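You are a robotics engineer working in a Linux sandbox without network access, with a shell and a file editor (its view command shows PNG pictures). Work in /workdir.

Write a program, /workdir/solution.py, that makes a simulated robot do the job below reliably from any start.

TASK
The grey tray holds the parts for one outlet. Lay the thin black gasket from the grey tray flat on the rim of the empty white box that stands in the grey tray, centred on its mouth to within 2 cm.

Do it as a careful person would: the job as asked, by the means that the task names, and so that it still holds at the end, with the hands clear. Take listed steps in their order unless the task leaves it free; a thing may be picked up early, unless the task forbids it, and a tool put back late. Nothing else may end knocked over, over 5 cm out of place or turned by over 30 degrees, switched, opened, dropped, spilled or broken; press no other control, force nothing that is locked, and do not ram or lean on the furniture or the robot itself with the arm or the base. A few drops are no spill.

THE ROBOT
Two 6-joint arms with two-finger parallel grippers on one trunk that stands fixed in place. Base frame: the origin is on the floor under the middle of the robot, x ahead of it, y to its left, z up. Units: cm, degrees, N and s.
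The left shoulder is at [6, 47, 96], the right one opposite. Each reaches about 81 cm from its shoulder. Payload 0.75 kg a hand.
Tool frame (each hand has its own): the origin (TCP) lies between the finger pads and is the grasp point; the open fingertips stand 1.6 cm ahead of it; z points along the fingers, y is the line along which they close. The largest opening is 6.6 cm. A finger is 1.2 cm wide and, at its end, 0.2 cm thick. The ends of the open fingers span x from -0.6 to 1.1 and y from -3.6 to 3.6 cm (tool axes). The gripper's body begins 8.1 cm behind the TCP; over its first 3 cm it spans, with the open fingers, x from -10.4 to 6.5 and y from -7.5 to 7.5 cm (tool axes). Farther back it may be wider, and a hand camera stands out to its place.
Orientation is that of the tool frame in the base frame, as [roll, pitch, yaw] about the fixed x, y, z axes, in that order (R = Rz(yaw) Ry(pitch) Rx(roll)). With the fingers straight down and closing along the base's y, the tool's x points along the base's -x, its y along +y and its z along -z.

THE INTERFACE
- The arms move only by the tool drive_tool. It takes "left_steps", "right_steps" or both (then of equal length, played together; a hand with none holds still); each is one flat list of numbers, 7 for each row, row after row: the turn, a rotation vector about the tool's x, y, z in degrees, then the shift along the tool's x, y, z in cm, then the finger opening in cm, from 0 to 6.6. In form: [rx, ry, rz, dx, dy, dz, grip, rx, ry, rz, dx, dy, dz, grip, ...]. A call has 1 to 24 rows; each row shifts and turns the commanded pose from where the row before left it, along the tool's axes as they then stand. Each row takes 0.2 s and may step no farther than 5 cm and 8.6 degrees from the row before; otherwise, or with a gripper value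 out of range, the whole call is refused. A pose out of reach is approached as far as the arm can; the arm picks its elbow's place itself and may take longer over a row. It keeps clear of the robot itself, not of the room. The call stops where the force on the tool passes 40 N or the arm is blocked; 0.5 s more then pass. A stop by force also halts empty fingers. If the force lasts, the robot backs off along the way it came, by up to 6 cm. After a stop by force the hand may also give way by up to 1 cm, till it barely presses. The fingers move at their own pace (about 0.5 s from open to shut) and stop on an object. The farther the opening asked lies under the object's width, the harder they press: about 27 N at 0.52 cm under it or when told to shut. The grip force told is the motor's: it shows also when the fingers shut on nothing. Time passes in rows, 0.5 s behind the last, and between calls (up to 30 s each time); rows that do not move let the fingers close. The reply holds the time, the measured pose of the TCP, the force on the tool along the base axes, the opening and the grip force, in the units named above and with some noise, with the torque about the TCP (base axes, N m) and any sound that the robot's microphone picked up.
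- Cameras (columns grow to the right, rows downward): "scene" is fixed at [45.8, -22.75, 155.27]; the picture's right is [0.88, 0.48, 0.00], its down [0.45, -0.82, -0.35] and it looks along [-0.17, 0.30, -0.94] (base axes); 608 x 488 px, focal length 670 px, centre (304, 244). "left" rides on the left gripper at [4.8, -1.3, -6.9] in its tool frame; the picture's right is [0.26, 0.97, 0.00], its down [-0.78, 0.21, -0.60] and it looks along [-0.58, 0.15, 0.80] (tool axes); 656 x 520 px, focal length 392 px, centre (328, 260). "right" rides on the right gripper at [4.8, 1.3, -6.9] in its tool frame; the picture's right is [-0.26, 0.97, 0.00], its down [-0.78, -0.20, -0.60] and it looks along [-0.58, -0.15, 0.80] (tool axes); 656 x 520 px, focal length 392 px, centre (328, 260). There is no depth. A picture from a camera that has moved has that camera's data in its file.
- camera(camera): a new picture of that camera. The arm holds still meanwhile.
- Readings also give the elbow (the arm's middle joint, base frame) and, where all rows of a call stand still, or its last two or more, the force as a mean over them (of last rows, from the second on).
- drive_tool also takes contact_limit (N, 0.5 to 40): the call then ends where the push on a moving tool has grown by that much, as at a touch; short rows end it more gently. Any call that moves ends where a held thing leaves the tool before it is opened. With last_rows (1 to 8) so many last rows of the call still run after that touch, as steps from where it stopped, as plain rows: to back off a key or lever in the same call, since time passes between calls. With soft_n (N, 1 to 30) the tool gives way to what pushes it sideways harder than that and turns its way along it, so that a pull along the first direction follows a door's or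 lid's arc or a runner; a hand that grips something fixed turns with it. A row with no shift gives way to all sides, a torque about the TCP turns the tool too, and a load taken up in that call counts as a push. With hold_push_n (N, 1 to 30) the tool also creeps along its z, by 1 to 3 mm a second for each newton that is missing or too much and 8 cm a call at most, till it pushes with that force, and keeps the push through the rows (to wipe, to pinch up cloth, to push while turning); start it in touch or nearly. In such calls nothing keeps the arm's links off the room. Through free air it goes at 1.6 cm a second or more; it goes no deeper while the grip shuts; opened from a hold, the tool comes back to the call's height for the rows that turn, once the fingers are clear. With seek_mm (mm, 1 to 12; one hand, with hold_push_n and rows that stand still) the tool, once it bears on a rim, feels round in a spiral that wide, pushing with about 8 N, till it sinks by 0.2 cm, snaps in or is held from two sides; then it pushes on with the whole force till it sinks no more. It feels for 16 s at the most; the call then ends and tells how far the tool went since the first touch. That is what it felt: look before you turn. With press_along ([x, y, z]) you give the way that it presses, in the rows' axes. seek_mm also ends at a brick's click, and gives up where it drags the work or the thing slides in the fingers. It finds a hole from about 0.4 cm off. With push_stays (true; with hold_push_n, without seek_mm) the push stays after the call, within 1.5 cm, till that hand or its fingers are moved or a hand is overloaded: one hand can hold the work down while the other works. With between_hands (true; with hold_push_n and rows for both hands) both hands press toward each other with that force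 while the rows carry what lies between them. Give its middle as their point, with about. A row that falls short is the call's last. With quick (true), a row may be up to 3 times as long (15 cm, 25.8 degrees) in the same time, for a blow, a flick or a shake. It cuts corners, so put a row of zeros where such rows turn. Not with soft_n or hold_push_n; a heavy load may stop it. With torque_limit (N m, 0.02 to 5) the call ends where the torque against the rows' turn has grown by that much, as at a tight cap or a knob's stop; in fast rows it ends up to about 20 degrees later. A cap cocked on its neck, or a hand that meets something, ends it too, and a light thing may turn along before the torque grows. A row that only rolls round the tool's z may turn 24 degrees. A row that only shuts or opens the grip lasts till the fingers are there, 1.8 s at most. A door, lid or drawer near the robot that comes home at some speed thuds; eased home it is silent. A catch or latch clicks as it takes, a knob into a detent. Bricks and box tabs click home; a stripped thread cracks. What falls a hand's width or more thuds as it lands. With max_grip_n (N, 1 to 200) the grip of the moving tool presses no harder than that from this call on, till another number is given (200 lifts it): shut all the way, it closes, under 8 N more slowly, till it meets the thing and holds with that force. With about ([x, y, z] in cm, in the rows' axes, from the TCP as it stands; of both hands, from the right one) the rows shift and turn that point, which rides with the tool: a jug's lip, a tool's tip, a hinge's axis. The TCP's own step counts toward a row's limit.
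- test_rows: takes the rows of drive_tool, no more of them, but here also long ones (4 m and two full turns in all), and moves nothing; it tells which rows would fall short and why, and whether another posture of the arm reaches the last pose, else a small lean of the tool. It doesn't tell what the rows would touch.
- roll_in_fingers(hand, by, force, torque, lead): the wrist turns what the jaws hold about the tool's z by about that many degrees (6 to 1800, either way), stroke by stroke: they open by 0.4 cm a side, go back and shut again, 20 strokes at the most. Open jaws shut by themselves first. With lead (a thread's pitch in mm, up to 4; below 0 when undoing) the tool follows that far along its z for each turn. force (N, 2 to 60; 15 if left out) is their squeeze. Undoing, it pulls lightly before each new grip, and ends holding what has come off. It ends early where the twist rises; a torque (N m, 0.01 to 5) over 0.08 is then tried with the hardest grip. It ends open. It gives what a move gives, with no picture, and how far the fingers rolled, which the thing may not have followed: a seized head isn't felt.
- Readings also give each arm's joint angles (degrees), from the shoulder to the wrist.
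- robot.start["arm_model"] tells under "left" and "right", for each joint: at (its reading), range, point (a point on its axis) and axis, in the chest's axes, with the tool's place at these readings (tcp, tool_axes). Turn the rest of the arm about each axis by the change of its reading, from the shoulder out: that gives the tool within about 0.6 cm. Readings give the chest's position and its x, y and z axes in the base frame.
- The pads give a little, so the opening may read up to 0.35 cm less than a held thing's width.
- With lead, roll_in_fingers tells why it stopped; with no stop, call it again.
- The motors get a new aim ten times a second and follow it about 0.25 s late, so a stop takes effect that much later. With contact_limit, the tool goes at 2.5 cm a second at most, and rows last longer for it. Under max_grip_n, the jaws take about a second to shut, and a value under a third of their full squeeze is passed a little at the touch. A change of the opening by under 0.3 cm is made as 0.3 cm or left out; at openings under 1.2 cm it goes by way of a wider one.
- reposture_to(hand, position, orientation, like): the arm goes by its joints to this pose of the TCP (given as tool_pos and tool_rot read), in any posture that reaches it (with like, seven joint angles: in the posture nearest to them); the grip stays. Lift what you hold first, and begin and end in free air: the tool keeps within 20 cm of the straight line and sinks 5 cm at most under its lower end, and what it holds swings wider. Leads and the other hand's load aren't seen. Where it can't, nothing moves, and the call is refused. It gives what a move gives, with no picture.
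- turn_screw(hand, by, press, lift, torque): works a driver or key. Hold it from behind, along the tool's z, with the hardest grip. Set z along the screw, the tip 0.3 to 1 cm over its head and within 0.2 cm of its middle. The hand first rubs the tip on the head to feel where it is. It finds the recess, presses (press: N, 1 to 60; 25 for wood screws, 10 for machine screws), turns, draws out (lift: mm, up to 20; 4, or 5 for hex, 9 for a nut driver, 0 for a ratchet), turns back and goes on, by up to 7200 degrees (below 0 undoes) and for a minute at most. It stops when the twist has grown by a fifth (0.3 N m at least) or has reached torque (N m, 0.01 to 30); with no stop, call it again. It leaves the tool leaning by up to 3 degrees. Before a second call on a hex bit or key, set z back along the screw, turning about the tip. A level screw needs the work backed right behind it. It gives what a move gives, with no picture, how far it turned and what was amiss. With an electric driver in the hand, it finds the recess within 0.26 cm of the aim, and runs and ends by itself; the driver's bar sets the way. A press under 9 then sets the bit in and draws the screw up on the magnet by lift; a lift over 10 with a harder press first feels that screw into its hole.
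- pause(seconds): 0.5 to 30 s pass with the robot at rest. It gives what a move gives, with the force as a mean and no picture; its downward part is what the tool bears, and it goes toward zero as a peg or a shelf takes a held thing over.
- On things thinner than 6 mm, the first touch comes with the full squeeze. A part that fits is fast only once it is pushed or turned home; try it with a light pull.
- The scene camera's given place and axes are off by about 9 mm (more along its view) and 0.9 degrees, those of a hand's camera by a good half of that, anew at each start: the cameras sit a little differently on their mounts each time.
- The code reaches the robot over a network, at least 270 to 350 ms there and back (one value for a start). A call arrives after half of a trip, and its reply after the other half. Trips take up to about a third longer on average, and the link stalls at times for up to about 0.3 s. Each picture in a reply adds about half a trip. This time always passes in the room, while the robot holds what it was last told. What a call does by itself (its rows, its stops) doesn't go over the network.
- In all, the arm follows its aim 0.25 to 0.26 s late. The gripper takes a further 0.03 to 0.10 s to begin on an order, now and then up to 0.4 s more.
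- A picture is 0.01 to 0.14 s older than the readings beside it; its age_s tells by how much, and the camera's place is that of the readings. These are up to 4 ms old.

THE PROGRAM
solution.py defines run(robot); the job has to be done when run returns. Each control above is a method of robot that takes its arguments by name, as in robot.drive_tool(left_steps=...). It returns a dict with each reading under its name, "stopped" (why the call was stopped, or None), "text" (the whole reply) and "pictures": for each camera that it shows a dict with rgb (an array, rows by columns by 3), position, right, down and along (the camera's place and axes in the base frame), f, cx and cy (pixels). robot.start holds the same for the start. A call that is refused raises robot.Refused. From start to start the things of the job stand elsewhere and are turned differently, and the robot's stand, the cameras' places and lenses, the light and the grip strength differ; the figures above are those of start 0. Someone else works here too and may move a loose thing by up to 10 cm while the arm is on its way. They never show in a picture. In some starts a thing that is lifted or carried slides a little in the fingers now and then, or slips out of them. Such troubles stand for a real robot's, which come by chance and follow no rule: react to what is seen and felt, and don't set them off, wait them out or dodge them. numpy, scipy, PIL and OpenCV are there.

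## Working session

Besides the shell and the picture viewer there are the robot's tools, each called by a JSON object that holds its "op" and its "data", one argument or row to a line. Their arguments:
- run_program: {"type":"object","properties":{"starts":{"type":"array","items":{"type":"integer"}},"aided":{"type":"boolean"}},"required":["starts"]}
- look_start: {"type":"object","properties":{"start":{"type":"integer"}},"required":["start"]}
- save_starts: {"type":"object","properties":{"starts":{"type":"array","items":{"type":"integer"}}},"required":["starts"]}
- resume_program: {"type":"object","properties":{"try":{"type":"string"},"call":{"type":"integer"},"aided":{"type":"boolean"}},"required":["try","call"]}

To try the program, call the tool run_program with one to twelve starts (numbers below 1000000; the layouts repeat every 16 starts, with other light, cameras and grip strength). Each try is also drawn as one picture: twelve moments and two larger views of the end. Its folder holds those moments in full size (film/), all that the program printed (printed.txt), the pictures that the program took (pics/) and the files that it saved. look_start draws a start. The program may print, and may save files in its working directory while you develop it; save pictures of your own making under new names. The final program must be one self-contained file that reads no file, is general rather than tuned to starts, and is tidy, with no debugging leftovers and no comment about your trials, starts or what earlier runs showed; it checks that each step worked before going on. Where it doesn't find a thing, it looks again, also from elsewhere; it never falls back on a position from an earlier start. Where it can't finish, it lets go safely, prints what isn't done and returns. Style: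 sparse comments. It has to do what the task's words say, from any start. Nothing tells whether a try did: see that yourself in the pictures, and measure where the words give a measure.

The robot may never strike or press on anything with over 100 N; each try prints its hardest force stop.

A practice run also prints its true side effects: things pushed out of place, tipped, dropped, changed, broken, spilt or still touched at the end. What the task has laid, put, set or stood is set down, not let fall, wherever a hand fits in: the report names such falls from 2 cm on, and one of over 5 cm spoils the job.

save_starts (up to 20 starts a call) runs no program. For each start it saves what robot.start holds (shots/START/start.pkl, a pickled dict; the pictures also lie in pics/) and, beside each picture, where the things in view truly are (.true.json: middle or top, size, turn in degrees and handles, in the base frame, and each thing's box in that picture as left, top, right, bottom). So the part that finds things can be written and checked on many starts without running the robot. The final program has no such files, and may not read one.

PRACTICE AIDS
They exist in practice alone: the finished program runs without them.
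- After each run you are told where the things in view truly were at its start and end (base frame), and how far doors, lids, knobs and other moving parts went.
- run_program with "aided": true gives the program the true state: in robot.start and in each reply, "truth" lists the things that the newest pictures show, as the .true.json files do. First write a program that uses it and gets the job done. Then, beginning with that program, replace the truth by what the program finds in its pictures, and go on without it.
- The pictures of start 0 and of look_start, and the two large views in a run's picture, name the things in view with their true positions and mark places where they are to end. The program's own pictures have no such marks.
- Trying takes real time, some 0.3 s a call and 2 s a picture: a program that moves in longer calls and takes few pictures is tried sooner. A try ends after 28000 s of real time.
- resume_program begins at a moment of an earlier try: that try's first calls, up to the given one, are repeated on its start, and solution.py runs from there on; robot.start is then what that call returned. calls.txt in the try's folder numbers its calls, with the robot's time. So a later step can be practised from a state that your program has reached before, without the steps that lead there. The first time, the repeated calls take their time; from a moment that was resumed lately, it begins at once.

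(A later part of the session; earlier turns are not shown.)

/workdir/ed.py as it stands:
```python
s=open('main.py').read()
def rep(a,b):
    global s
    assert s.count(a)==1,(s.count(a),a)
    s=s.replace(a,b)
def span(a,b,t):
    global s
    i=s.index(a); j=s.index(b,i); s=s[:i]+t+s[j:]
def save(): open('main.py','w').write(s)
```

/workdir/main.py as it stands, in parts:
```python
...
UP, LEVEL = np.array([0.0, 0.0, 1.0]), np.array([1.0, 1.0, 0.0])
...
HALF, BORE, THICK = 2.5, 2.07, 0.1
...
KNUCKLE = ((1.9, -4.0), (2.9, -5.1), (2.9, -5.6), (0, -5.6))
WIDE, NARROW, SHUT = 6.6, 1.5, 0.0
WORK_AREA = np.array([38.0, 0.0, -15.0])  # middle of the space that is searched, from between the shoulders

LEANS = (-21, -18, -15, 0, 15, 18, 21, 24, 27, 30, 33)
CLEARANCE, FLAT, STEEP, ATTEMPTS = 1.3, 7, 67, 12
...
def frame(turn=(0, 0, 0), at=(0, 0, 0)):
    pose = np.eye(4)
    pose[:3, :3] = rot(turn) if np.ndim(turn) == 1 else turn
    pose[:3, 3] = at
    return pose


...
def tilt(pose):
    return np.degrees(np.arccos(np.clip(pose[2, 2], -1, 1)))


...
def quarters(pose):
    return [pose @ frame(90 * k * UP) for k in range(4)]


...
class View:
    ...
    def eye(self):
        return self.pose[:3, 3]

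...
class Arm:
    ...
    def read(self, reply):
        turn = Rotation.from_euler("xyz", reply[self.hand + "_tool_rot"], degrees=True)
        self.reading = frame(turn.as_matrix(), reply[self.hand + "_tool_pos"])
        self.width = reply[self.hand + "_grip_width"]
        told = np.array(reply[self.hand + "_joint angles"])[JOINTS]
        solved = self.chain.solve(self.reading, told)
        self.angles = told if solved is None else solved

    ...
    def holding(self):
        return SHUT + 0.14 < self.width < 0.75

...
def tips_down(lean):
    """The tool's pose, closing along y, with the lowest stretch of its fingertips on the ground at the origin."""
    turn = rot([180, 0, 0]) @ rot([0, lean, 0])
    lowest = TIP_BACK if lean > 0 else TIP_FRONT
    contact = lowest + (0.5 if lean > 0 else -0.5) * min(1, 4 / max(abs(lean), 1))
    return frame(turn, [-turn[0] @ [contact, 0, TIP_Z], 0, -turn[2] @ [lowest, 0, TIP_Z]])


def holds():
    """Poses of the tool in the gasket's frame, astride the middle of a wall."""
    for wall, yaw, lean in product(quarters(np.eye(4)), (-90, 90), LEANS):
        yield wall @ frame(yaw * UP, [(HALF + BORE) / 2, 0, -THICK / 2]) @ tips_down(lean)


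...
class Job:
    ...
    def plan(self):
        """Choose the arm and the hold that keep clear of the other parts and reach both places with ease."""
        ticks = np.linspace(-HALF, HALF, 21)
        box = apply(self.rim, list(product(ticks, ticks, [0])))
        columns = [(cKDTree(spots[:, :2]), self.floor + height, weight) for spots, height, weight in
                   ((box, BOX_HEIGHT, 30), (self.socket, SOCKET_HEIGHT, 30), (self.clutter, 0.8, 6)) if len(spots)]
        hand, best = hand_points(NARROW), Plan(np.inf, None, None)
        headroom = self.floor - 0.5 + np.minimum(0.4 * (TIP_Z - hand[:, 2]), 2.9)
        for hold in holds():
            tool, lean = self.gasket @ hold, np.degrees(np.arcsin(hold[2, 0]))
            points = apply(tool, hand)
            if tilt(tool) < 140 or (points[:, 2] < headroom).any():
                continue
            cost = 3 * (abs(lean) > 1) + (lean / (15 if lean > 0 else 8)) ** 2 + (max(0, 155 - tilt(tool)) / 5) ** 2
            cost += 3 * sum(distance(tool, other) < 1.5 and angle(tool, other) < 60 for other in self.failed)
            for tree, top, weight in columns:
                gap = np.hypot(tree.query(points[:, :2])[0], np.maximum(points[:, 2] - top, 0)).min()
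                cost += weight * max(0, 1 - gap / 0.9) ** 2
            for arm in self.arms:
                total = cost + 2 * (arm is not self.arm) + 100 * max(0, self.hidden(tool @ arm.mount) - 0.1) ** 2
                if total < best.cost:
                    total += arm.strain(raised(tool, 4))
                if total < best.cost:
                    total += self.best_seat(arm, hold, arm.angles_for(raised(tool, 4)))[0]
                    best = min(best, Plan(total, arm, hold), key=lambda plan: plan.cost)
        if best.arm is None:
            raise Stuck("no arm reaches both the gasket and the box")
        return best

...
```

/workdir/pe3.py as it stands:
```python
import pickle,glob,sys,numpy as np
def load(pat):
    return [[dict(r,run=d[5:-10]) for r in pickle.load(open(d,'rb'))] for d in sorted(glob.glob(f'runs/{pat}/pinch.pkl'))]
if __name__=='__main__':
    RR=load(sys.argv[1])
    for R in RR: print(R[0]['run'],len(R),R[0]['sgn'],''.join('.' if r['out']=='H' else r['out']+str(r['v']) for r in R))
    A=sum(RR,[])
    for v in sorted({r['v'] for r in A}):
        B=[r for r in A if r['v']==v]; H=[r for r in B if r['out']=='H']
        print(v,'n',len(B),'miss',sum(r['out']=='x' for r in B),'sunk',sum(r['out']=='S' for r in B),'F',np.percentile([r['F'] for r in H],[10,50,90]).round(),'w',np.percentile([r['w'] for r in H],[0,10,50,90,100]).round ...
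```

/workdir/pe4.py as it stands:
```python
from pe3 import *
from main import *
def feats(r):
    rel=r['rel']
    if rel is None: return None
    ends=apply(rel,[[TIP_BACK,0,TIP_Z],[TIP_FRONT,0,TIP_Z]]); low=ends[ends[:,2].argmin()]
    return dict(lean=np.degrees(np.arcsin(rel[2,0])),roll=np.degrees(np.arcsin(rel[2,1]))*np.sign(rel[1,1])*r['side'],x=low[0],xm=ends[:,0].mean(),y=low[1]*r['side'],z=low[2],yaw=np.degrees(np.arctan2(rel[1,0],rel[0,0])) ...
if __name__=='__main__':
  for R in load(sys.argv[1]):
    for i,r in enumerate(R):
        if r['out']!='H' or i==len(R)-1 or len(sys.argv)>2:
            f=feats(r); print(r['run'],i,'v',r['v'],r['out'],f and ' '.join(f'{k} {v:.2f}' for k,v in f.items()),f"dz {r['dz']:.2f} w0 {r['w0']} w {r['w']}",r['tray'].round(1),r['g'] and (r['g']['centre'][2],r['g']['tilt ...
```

```bash
cd /workdir && cat dev_pinch4.py; cat pe6.py; cat t_plan.py; ls; ls tries 2>/dev/null | tail -20
```

```text
def _truth(name):
    for x in _LOG[::-1]:
        if x[0]=='camera':
            T=[t for t in x[2]['truth'] if t['name']==name and t.get('centre',t.get('top'))[0]<58]
            if T: return T[0]
def _slim():
    for k in sorted(_VIEWS)[:-6]: del _VIEWS[k]
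    for x in _LOG[1:-20]: x[2].pop('pictures',None)
def _work(s):
    s.overview(s.robot.start["pictures"]["scene"]); s.use(s.plan().arm); s.find_parts(); p=s.plan()
    if p.arm is not s.arm: s.use(p.arm); s.find_parts(); p=s.plan()
    a=s.arm; g=np.random.default_rng(int(abs(s.rim[:3,3].sum())*1000)); R=[]
    bases=[w@frame(y*UP,[(HALF+BORE)/2,0,-THICK/2]) for w in quarters(np.eye(4)) for y in(-90,90)]
    base=min(bases,key=lambda b:distance(b@tips_down(0),p.hold)+angle(b@tips_down(0),p.hold)/20)
    G0=s.gasket.copy(); R0=s.rim.copy(); T0=np.array(_truth('grey parts tray')['centre']); B0=np.array(_truth('socket box')['centre']); l0=np.degrees(np.arcsin(p.hold[2,0]))
    s.approach(raised(s.gasket@p.hold,5.8),1.7); lead=np.zeros(3)
    def see(span=5):
        v=a.look(); s.rim=frame(at=np.array(_truth('socket box')['centre'])-B0)@R0; v.hide_box(s.rim,s.gasket)
        f=v.best_fits(GASKET,v.scan(GASKET,s.gasket,span,count=2)+[s.gasket],(1,1,.4,1,1,8),.65,.25)
        return like(f[0].pose,G0) if f else None
    for i in range(_CYCLES):
        V=_VAR[i%len(_VAR)]; lean=l0 if l0<-1 else max(l0,V['lean']); grip=V['grip']
        hold=base@tips_down(lean)
        if a.strain(s.gasket@hold)>16: continue
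        ok=False
        for k in range(3):
            a.move(s.gasket@raised(hold,1.5),NARROW,pace=.5,within=.35); G=see(7)
            if G is None: a.move(raised(a.pose,4),NARROW); G=see(9)
            if G is None: break
            ok=distance(G,s.gasket)<.8 and a.pose[2,3]<G[2,3]+4; s.gasket=G
            if ok: break
        t0=_truth('grey parts tray'); g0=_truth('gasket')
        if t0['centre'][2]>78.75: R[-1]['out']+='S'; _pk.dump(R,open('pinch.pkl','wb'))
        if not ok or t0['centre'][2]>78.75 or g0['tilt']>2: _p('END',ok,t0['centre'],g0['tilt']); break
        n=_N[0]; aside=s.touch_down(hold,lead)
        r=dict(v=i%len(_VAR),out='lost' if aside is None else 'x' if astride(hold,aside) else 'aside',n=(_N[0]-n)//2,lean=lean,sgn=1,rel=inv(s.gasket@base)@a.pose,side=np.sign((inv(base))[1,3]),dz=0,w0=0,w=0,F=0,tray=np.zeros(3),g=None,q=a.angles,base=base); R.append(r)
        if aside is not None: lead=lead-.3*aside
        if r['out']!='x': continue
        z0=a.pose[2,3]; a.rest(grip,V['press']); L=_LOG[-1][2]; r.update(dz=a.pose[2,3]-z0,w0=a.width,F=L[a.hand+'_grip_force'],stop=L['stopped'])
        s.grasp,s.held=a.pose,inv(hold)
        a.swing(a.angles_for(raised(a.pose,1.2)),grip,0.2); F1=_LOG[-1][2][a.hand+'_grip_force']; ok=s.track_held(a.look()); t1=_truth('grey parts tray'); g1=_truth('gasket')
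        dt=np.array(t1['centre'])-t0['centre']
        out='S' if dt[2]>.05 else 'H' if g1['centre'][2]>78.8 and a.width>grip+.06 else 'x'
        r.update(out=out,w=a.width,F1=F1,ok=ok,held=s.held,held0=inv(hold),tray=dt,g=g1)
        _pk.dump(R,open('pinch.pkl','wb'))
        if out=='S': a.rest(NARROW); break
        drift=(np.array(_truth('socket box')['centre'])-B0)*LEVEL
        if out=='H':
            s.gasket=frame(G0[:3,:3],np.r_[(G0[:3,3]+drift)[:2],s.gasket[2,3]]); q=a.angles_for(raised(s.gasket@hold,.5))
            if q is not None: a.swing(q,grip,.3)
        s.held=None; a.rest(NARROW)
        if np.linalg.norm(drift)>1.2:
            c=frame(at=s.gasket[:3,3]-(s.gasket@base)[:3,3])@s.gasket@hold
            a.move(raised(a.pose,.8),NARROW); a.move(raised(c,1),NARROW); a.touch(raised(c,-.8),NARROW); a.touch(frame(at=-1.6*drift)@raised(c,-.8),NARROW); a.move(raised(a.pose,1.5),NARROW)
            s.gasket=frame(at=-drift)@s.gasket
        _slim()
    s.held=None
Job.work=_work
from pe4 import *
from collections import Counter
RR=load(sys.argv[1])
for R in RR:
    print(R[0]['run'],dict(Counter(r['out'] for r in R)),'extra presses',sum(r['n']>1 for r in R))
    for i,r in enumerate(R):
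        if r['out'] not in('H','aside','lost'):
            f=feats(r); print('    ',i,'v',r['v'],r['out'],'n',r['n'],' '.join(f'{k} {v:.2f}' for k,v in f.items() if k!='xm'),f"dz {r['dz']:.2f} w {r['w0']} {r['w']}",r['tray'].round(1))
A=sum(RR,[])
for v in sorted({r['v'] for r in A}): print(v,dict(Counter(r['out'] for r in A if r['v']==v)),'tray',np.percentile([np.hypot(*r['tray'][:2]) for r in A if r['v']==v and r['out']=='H'],[50,90,100]).round(2))
import pickle,json,glob,sys
import main
from main import *
class Rb: pass
L0=main.LEANS
for n in range(16):
    r=Rb(); r.start=pickle.load(open(f'shots/{n}/start.pkl','rb')); j=Job(r)
    T=json.load(open(glob.glob(f'shots/{n}/pics/*scene.true.json')[0])); T=T['things'] if isinstance(T,dict) else T
    P=lambda nm:[frame(x['yaw']*UP,x.get('centre',x.get('top'))) for x in T if x['name']==nm and x.get('centre',x.get('top'))[0]<55][0]
    j.overview(r.start['pictures']['scene']); d=P('gasket')[:3,3]-j.gasket[:3,3]; j.socket=j.socket+d; j.clutter=j.clutter+d
    j.gasket,j.rim=P('gasket'),P('socket box rim'); o=[]
    for L in((0,),[l for l in L0 if l>0],[l for l in L0 if l<0]):
        main.LEANS=L
        try:
            p=j.plan(); t=j.gasket@p.hold; q=p.arm.angles_for(raised(t,4))
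            o.append(f'{p.arm.hand[0]} c{p.cost:5.1f} l{np.degrees(np.arcsin(p.hold[2,0])):3.0f} e{q[2]:.0f} r{q[5]:4.0f} h{j.hidden(t@p.arm.mount):.2f} x{np.round(t[:2,0]).astype(int)}')
        except Stuck: o.append('-'*38)
    print(f'{n:2}',j.gasket[:2,3],' | '.join(o))
an1.py
an10.py
an11.py
an2.py
an3.py
an4.py
an5.py
an6.py
an7.py
an8.py
an9.py
dev_pinch.py
dev_pinch2.py
dev_pinch3.py
dev_pinch4.py
devtail.py
ed.py
err.pkl
ev.py
kin.py
lead.pkl
main.py
main_v1.py
main_v2.py
mont.py
pe.py
pe2.py
pe3.py
pe4.py
pe5.py
pe6.py
pe7.py
pics
rp.py
runs
shots
sm.py
solution.py
start0
t_plan.py
t_scene.py
tr.py
vis.py
```

```bash
cd /workdir && cat > pe8.py <<'E'
from pe4 import *
RR=load(sys.argv[1])
for R in RR:
    for v in sorted({r['v'] for r in R}):
        H=[r for r in R if r['v']==v and r['out']=='H']
        if not H: continue
        q=lambda k:np.percentile([r[k] for r in H],[0,50,100]).round(2)
        dr=[np.degrees(np.arccos(np.clip(r['held'][:3,2]@r['held0'][:3,2],-1,1))) for r in H]
        print(R[0]['run'],v,len(H),'lean',round(H[0]['lean']),'w0',q('w0'),'w',q('w'),'F',q('F'),'F1',q('F1'),'droop',np.percentile(dr,[50,100]).round(0))
E
python pe8.py '014_*'; tail -3 solution.py
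```

```text
014_start16 0 3 lean -21 w0 [0.32 0.32 0.32] w [0.32 0.32 0.32] F [19.5 19.6 19.9] F1 [19.9 19.9 20. ] droop [1. 5.]
014_start16 1 2 lean -21 w0 [0.35 0.35 0.35] w [0.35 0.35 0.35] F [5.1 5.2 5.3] F1 [4.8 4.9 5. ] droop [3. 4.]
014_start16 2 3 lean -21 w0 [0.32 0.32 0.32] w [0.32 0.32 0.32] F [19.7 19.8 20.5] F1 [19.9 19.9 20.5] droop [1. 2.]
014_start16 3 1 lean -21 w0 [0.35 0.35 0.35] w [0.35 0.35 0.35] F [5.3 5.3 5.3] F1 [5.3 5.3 5.3] droop [5. 5.]
014_start2 0 11 lean 18 w0 [0.28 0.28 0.3 ] w [0.28 0.28 0.3 ] F [32.8 33.1 33.5] F1 [32.4 33.1 33.4] droop [2. 4.]
014_start2 1 12 lean 18 w0 [0.32 0.35 0.35] w [0.32 0.35 0.35] F [ 8.1  9.8 10.5] F1 [ 8.9  10.05 10.7 ] droop [2. 5.]
014_start2 2 14 lean 27 w0 [0.28 0.28 0.3 ] w [0.28 0.28 0.28] F [32.5  32.85 33.3 ] F1 [32.1 33.  33.6] droop [2. 3.]
014_start2 3 12 lean 27 w0 [0.3  0.35 0.35] w [0.3  0.35 0.35] F [ 8.2  9.8 10.6] F1 [ 8.5 10.2 10.6] droop [1. 5.]
014_start3 0 19 lean 18 w0 [0.29 0.29 0.3 ] w [0.29 0.29 0.3 ] F [25.1 25.9 26.3] F1 [25.4 26.  26.4] droop [2. 4.]
014_start3 1 22 lean 18 w0 [0.34 0.35 0.46] w [0.34 0.35 0.46] F [ 4.9   6.65 14.1 ] F1 [ 4.7  6.7 13.2] droop [2. 7.]
014_start3 2 19 lean 27 w0 [0.29 0.29 0.29] w [0.29 0.29 0.29] F [25.5 26.  26.5] F1 [25.1 26.1 26.5] droop [2. 5.]
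014_start3 3 18 lean 27 w0 [0.34 0.35 0.35] w [0.34 0.35 0.35] F [5.8  6.55 7.  ] F1 [6.  6.6 7.1] droop [2. 5.]
014_start31 0 22 lean 24 w0 [0.28 0.28 0.31] w [0.28 0.28 0.31] F [32.6 33.  33.5] F1 [32.5  33.05 33.5 ] droop [2. 4.]
014_start31 1 25 lean 24 w0 [0.31 0.34 0.48] w [0.31 0.34 0.48] F [ 7.7  8.6 17.5] F1 [ 7.5  8.6 17. ] droop [2. 6.]
014_start31 2 24 lean 27 w0 [0.25 0.28 0.31] w [0.25 0.28 0.29] F [32.7  33.15 33.5 ] F1 [32.1 33.  33.5] droop [2. 5.]
014_start31 3 25 lean 27 w0 [0.34 0.34 0.36] w [0.34 0.34 0.36] F [ 7.7  8.5 11.4] F1 [ 8.1  8.5 10.5] droop [ 2. 10.]
014_start4 0 7 lean 15 w0 [0.3  0.3  0.33] w [0.3  0.3  0.33] F [24.6 25.  25.5] F1 [24.6 25.3 25.4] droop [1. 4.]
014_start4 1 7 lean 15 w0 [0.33 0.33 0.33] w [0.33 0.33 0.33] F [7.5 8.6 9.4] F1 [7.4 8.5 9.2] droop [1. 5.]
014_start4 2 7 lean 27 w0 [0.26 0.3  0.3 ] w [0.26 0.3  0.3 ] F [24.8 25.1 25.3] F1 [24.6 25.1 25.2] droop [2. 3.]
014_start4 3 7 lean 27 w0 [0.33 0.33 0.36] w [0.33 0.33 0.36] F [7.3 8.5 9. ] F1 [7.5 8.4 9.9] droop [1. 2.]
014_start6 0 8 lean 15 w0 [0.26 0.29 0.29] w [0.26 0.29 0.29] F [32.7 33.  33.6] F1 [32.2  33.15 33.4 ] droop [1. 2.]
014_start6 1 10 lean 15 w0 [0.35 0.35 0.35] w [0.35 0.35 0.35] F [7.9 8.4 8.8] F1 [7.6  8.25 8.6 ] droop [1. 3.]
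014_start6 2 8 lean 27 w0 [0.26 0.29 0.29] w [0.26 0.29 0.29] F [32.5 33.  33.4] F1 [32.4 32.9 33.5] droop [2. 5.]
014_start6 3 11 lean 27 w0 [0.32 0.35 0.35] w [0.32 0.35 0.35] F [7.3 8.4 9. ] F1 [7.  8.6 9.3] droop [ 4. 17.]
014_start7 0 11 lean 15 w0 [0.28 0.29 0.5 ] w [0.28 0.29 0.5 ] F [25.6 26.1 26.4] F1 [25.7 26.  26.7] droop [2. 7.]
014_start7 1 11 lean 15 w0 [0.35 0.35 0.36] w [0.35 0.35 0.36] F [6.2 6.6 7. ] F1 [6.2 6.6 6.9] droop [1. 2.]
014_start7 2 10 lean 27 w0 [0.28 0.29 0.29] w [0.28 0.29 0.29] F [25.2 26.2 26.7] F1 [25.7 26.  26.4] droop [1. 4.]
014_start7 3 10 lean 27 w0 [0.35 0.35 0.36] w [0.35 0.35 0.36] F [6.2  6.55 7.  ] F1 [6.2 6.7 7.3] droop [1. 2.]
    s.held=None
Job.work=_work
_CYCLES=110; _VAR=[dict(lean=l,grip=g,press=.45) for l in(15,27) for g in(0,.18)]
```

```bash
cd /workdir && cp main.py main_v3.py && cat > /tmp/e.py <<'E'
import sys; sys.path.insert(0,'/workdir')
import ed
from ed import *
rep("WIDE, NARROW, SHUT = 6.6, 1.5, 0.0","WIDE, NARROW, SHUT = 6.6, 1.5, 0.18")
rep("LEANS = (-21, -18, -15, 0, 15, 18, 21, 24, 27, 30, 33)","LEANS = (-24, -21, -18, 0, 21, 24, 27, 30, 33)")
rep("""        self.width = reply[self.hand + "_grip_width"]
""","""        self.width, self.squeeze = reply[self.hand + "_grip_width"], reply[self.hand + "_grip_force"]
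""")
rep("return SHUT + 0.14 < self.width < 0.75","return self.squeeze > 2 and SHUT < self.width < 0.75")
ed.s=ed.s.replace('SHUT','PINCH')
save()
E
python /tmp/e.py && python t_plan.py
```

```text
 0 [47.7 -5.6] -------------------------------------- | r c 24.6 l 24 e72 r-111 h0.00 x[1 0] | r c 14.0 l-21 e59 r -53 h0.00 x[ 0 -1]
 1 [ 42.7 -10.6] r c  4.1 l  0 e66 r -41 h0.00 x[ 0 -1] | r c  7.6 l 21 e86 r 120 h0.00 x[0 1] | r c 11.4 l-18 e83 r -55 h0.00 x[ 0 -1]
 2 [42.7 -5.6] r c 14.9 l  0 e62 r -34 h0.00 x[ 0 -1] | r c  7.0 l 21 e85 r 130 h0.00 x[0 1] | r c 10.2 l-18 e81 r -46 h0.00 x[ 0 -1]
 3 [47.7 -5.6] -------------------------------------- | r c  7.2 l 21 e73 r 128 h0.00 x[0 1] | r c 11.3 l-18 e69 r -48 h0.00 x[ 0 -1]
 4 [ 47.7 -10.6] r c  6.3 l  0 e64 r 139 h0.00 x[0 1] | r c  7.1 l 21 e84 r 121 h0.00 x[0 1] | r c 10.5 l-18 e80 r -55 h0.00 x[ 0 -1]
 5 [ 42.7 -10.6] r c  3.4 l  0 e77 r -37 h0.00 x[ 0 -1] | r c  7.2 l 21 e95 r 123 h0.00 x[0 1] | r c 10.2 l-18 e92 r -52 h0.00 x[ 0 -1]
 6 [ 42.7 -10.6] r c  2.0 l  0 e77 r 143 h0.00 x[0 1] | r c  7.0 l 21 e95 r 123 h0.00 x[0 1] | r c 10.1 l-18 e92 r -52 h0.00 x[ 0 -1]
 7 [42.7 -0.6] l c 11.1 l  0 e38 r 138 h0.00 x[ 0 -1] | l c 17.7 l 21 e67 r 124 h0.00 x[ 0 -1] | l c 11.8 l-18 e63 r -53 h0.22 x[0 1]
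 8 [42.7 -0.6] l c 10.5 l  0 e38 r 138 h0.00 x[ 0 -1] | r c 10.4 l 24 e76 r 133 h0.00 x[0 1] | l c 13.7 l-18 e63 r -53 h0.29 x[0 1]
 9 [42.7 -5.6] -------------------------------------- | r c 10.8 l 24 e83 r-104 h0.00 x[1 0] | r c 13.2 l-18 e71 r -49 h0.00 x[ 0 -1]
10 [47.7 -0.6] -------------------------------------- | r c 15.6 l 27 e66 r 128 h0.00 x[0 1] | l c 26.3 l-18 e45 r -54 h0.44 x[0 1]
11 [47.7 -0.6] -------------------------------------- | r c 18.1 l 24 e63 r 132 h0.00 x[0 1] | r c 26.0 l-24 e61 r -48 h0.00 x[ 0 -1]
12 [42.7  4.4] l c  2.2 l  0 e61 r 135 h0.00 x[ 0 -1] | r c 18.3 l 27 e65 r 137 h0.00 x[0 1] | l c 15.7 l-18 e63 r -60 h0.34 x[0 1]
13 [42.7  9.4] l c  2.0 l  0 e76 r 131 h0.00 x[ 0 -1] | l c  7.0 l 21 e91 r 110 h0.00 x[ 0 -1] | l c 10.1 l-18 e88 r -65 h0.00 x[0 1]
14 [42.7 -0.6] l c 10.4 l  0 e38 r 138 h0.00 x[ 0 -1] | l c  7.0 l 21 e67 r 124 h0.00 x[ 0 -1] | l c 10.1 l-18 e63 r -53 h0.02 x[0 1]
15 [47.7 -5.6] -------------------------------------- | r c  9.3 l 24 e76 r 124 h0.00 x[0 1] | r c 15.1 l-21 e72 r -51 h0.00 x[ 0 -1]
```

```bash
cd /workdir && cat rp.py; cat ev.py; cat sm.py; cat tr.py; ls runs | tr '\n' ' '
```

```text
import pickle,glob,os,sys
from main import *
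np.set_printoptions(precision=2,suppress=True,linewidth=250)
class R: pass
def views(run):
    """yield (call, arm, view, truth) for each hand picture of a logged run"""
    L=pickle.load(open(f'runs/{run}/log.pkl','rb')); r=R(); r.start=L[0][2]; A={h:Arm(r,h) for h in('left','right')}
    for i,(n,k,rep) in enumerate(L):
        if n=='drive_tool':
            for h in A:
                if h+'_steps' in k: A[h].read(rep)
        if n=='camera' and k['camera'] in A:
            a=A[k['camera']]; p=rep['pictures'][a.hand]
            if not a.calibrated: a.calibrate(p)
            yield i,a,a.view(p,a.pose,a.width),rep.get('truth')
import sys,re,glob
for d in sorted(glob.glob('runs/'+sys.argv[1])):
    print('==',d); last=None; T=''
    for l in open(d+'/trace.txt'):
        l=re.sub(r' +',' ',re.sub(r" \([0-9.]*s\)|socket box |, None|['(),]",'',l.rstrip()))
        if l.startswith(' truth'): T=l.replace('truth ','').replace('gasket ','g').replace('rim ','r').replace('.0 ',' ')
        elif 'DROPPED' in l or 'STOP' in l or 'REACH' in l: print(l[:75])
        elif ' measure ' in l: print(l.split(' rim ')[0],T if T!=last else '', 'est',l.split('gasket ')[1].split(' corr')[0]); last=T
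        elif re.search(r' (tip_flat|put_back) |(approach|place|pick|track_held) (-> )?False',l): print(l.split(' rim ')[0][:40])
        elif ' plan ' in l and not l.startswith('#0'): print(l.split(' toolx')[0])
import sys,re,glob
pat=sys.argv[1]; rx=sys.argv[2] if len(sys.argv)>2 else r'STOP|REACH| plan |-> False|held\) False|held False'
for d in sorted(glob.glob('runs/'+pat)):
    L=[re.sub(r' +',' ',re.sub(r' \([0-9.]*s\)','',l.rstrip())) for l in open(d+'/trace.txt')]
    F=[int(m.group(1)) for l in L for m in [re.search(r' F(\d+) ',l)] if m]
    print('==',d,'Fmax',max(F,default=0))
    for l in L:
        if re.search(rx,l) and not(len(sys.argv)==2 and (l.startswith('#0 plan') or ' seated ' in l)): print(re.sub(r' corr .*','',l)[:170])
import sys,re
d,a,b=sys.argv[1],int(sys.argv[2]),int(sys.argv[3]); n=0
print('==',d)
for l in open(f'runs/{d}/trace.txt'):
    m=re.match(r'#(\d+)',l)
    if m: n=int(m.group(1))
    if a<=n<=b and ' seated ' not in l:
        l=re.sub(r' \([0-9.]*s\)| corr .*|dq\[[^\]]*\]|best_fits | t\d+\.\d q\[ *-?\d+|socket box |, None|[\'(),]','',l.rstrip())
        print(re.sub(r' +',' ',l)[:140])
002_start1 003_start7 003_start8 004_start1 004_start3 005_start0 005_start1 005_start10 005_start15 005_start2 005_start4 006_start17 006_start20 006_start25 006_start26 006_start27 006_start31 007_start18 007_start21 007_start23 007_start24 007_start28 007_start30 008_start18 008_start19 008_start21 008_start24 009_start20 009_start21 009_start22 009_start29 010_start18 010_start20 010_start21 010_start24 010_start29 010_start31 011_start11 011_start12 011_start13 011_start14 011_start16 011_start5 011_start6 011_start9 012_start13 012_start20 012_start24 012_start28 012_start5 012_start6 013_start11 013_start13 013_start16 013_start24 013_start28 013_start6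 014_start16 014_start2 014_start3 014_start30 014_start31 014_start4 014_start6 014_start7 
```

```bash
cd /workdir && cat > /tmp/e.py <<'E'
import sys; sys.path.insert(0,'/workdir')
import ed
from ed import *
rep("LEANS = (-24, -21, -18, 0, 21, 24, 27, 30, 33)","LEAN_COSTS = {-24: 12, -21: 10, -18: 8, 0: 0, 15: 7, 18: 6.5, 21: 5, 24: 5.4, 27: 6, 30: 7, 33: 8}")
rep('''    """Poses of the tool in the gasket's frame, astride the middle of a wall."""
    for wall, yaw, lean in product(quarters(np.eye(4)), (-90, 90), LEANS):
        yield wall @ frame(yaw * UP, [(HALF + BORE) / 2, 0, -THICK / 2]) @ tips_down(lean)''',
'''    """Poses of the tool in the gasket's frame, astride the middle of a wall, with their costs."""
    for wall, yaw, (lean, cost) in product(quarters(np.eye(4)), (-90, 90), LEAN_COSTS.items()):
        yield wall @ frame(yaw * UP, [(HALF + BORE) / 2, 0, -THICK / 2]) @ tips_down(lean), cost''')
rep('''        for hold in holds():
            tool, lean = self.gasket @ hold, np.degrees(np.arcsin(hold[2, 0]))
''','''        for hold, cost in holds():
            tool = self.gasket @ hold
''')
rep("cost = 3 * (abs(lean) > 1) + (lean / (15 if lean > 0 else 8)) ** 2 + (max(0, 155 - tilt(tool)) / 5) ** 2","cost += (max(0, 155 - tilt(tool)) / 5) ** 2")
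save()
E
python /tmp/e.py; sed -i 's/L0=main.LEANS/L0=main.LEAN_COSTS/; s/main.LEANS=L/main.LEAN_COSTS={l:L0[l] for l in L}/' t_plan.py; python t_plan.py | cut -c1-150 | sed -n '8,9p;11,12p'; cat main.py devtail.py > solution.py
```

```text
 7 [42.7 -0.6] l c 11.1 l  0 e38 r 138 h0.00 x[ 0 -1] | l c 10.0 l 15 e60 r 130 h0.00 x[ 0 -1] | l c 11.8 l-18 e63 r -53 h0.22 x[0 1]
 8 [42.7 -0.6] l c 10.5 l  0 e38 r 138 h0.00 x[ 0 -1] | l c  8.8 l 18 e64 r 127 h0.00 x[ 0 -1] | l c 13.7 l-18 e63 r -53 h0.29 x[0 1]
10 [47.7 -0.6] -------------------------------------- | r c 15.3 l 27 e66 r 128 h0.00 x[0 1] | l c 26.3 l-18 e45 r -54 h0.44 x[0 1]
11 [47.7 -0.6] -------------------------------------- | r c 17.9 l 24 e63 r 132 h0.00 x[0 1] | r c 26.0 l-24 e61 r -48 h0.00 x[ 0 -1]
```

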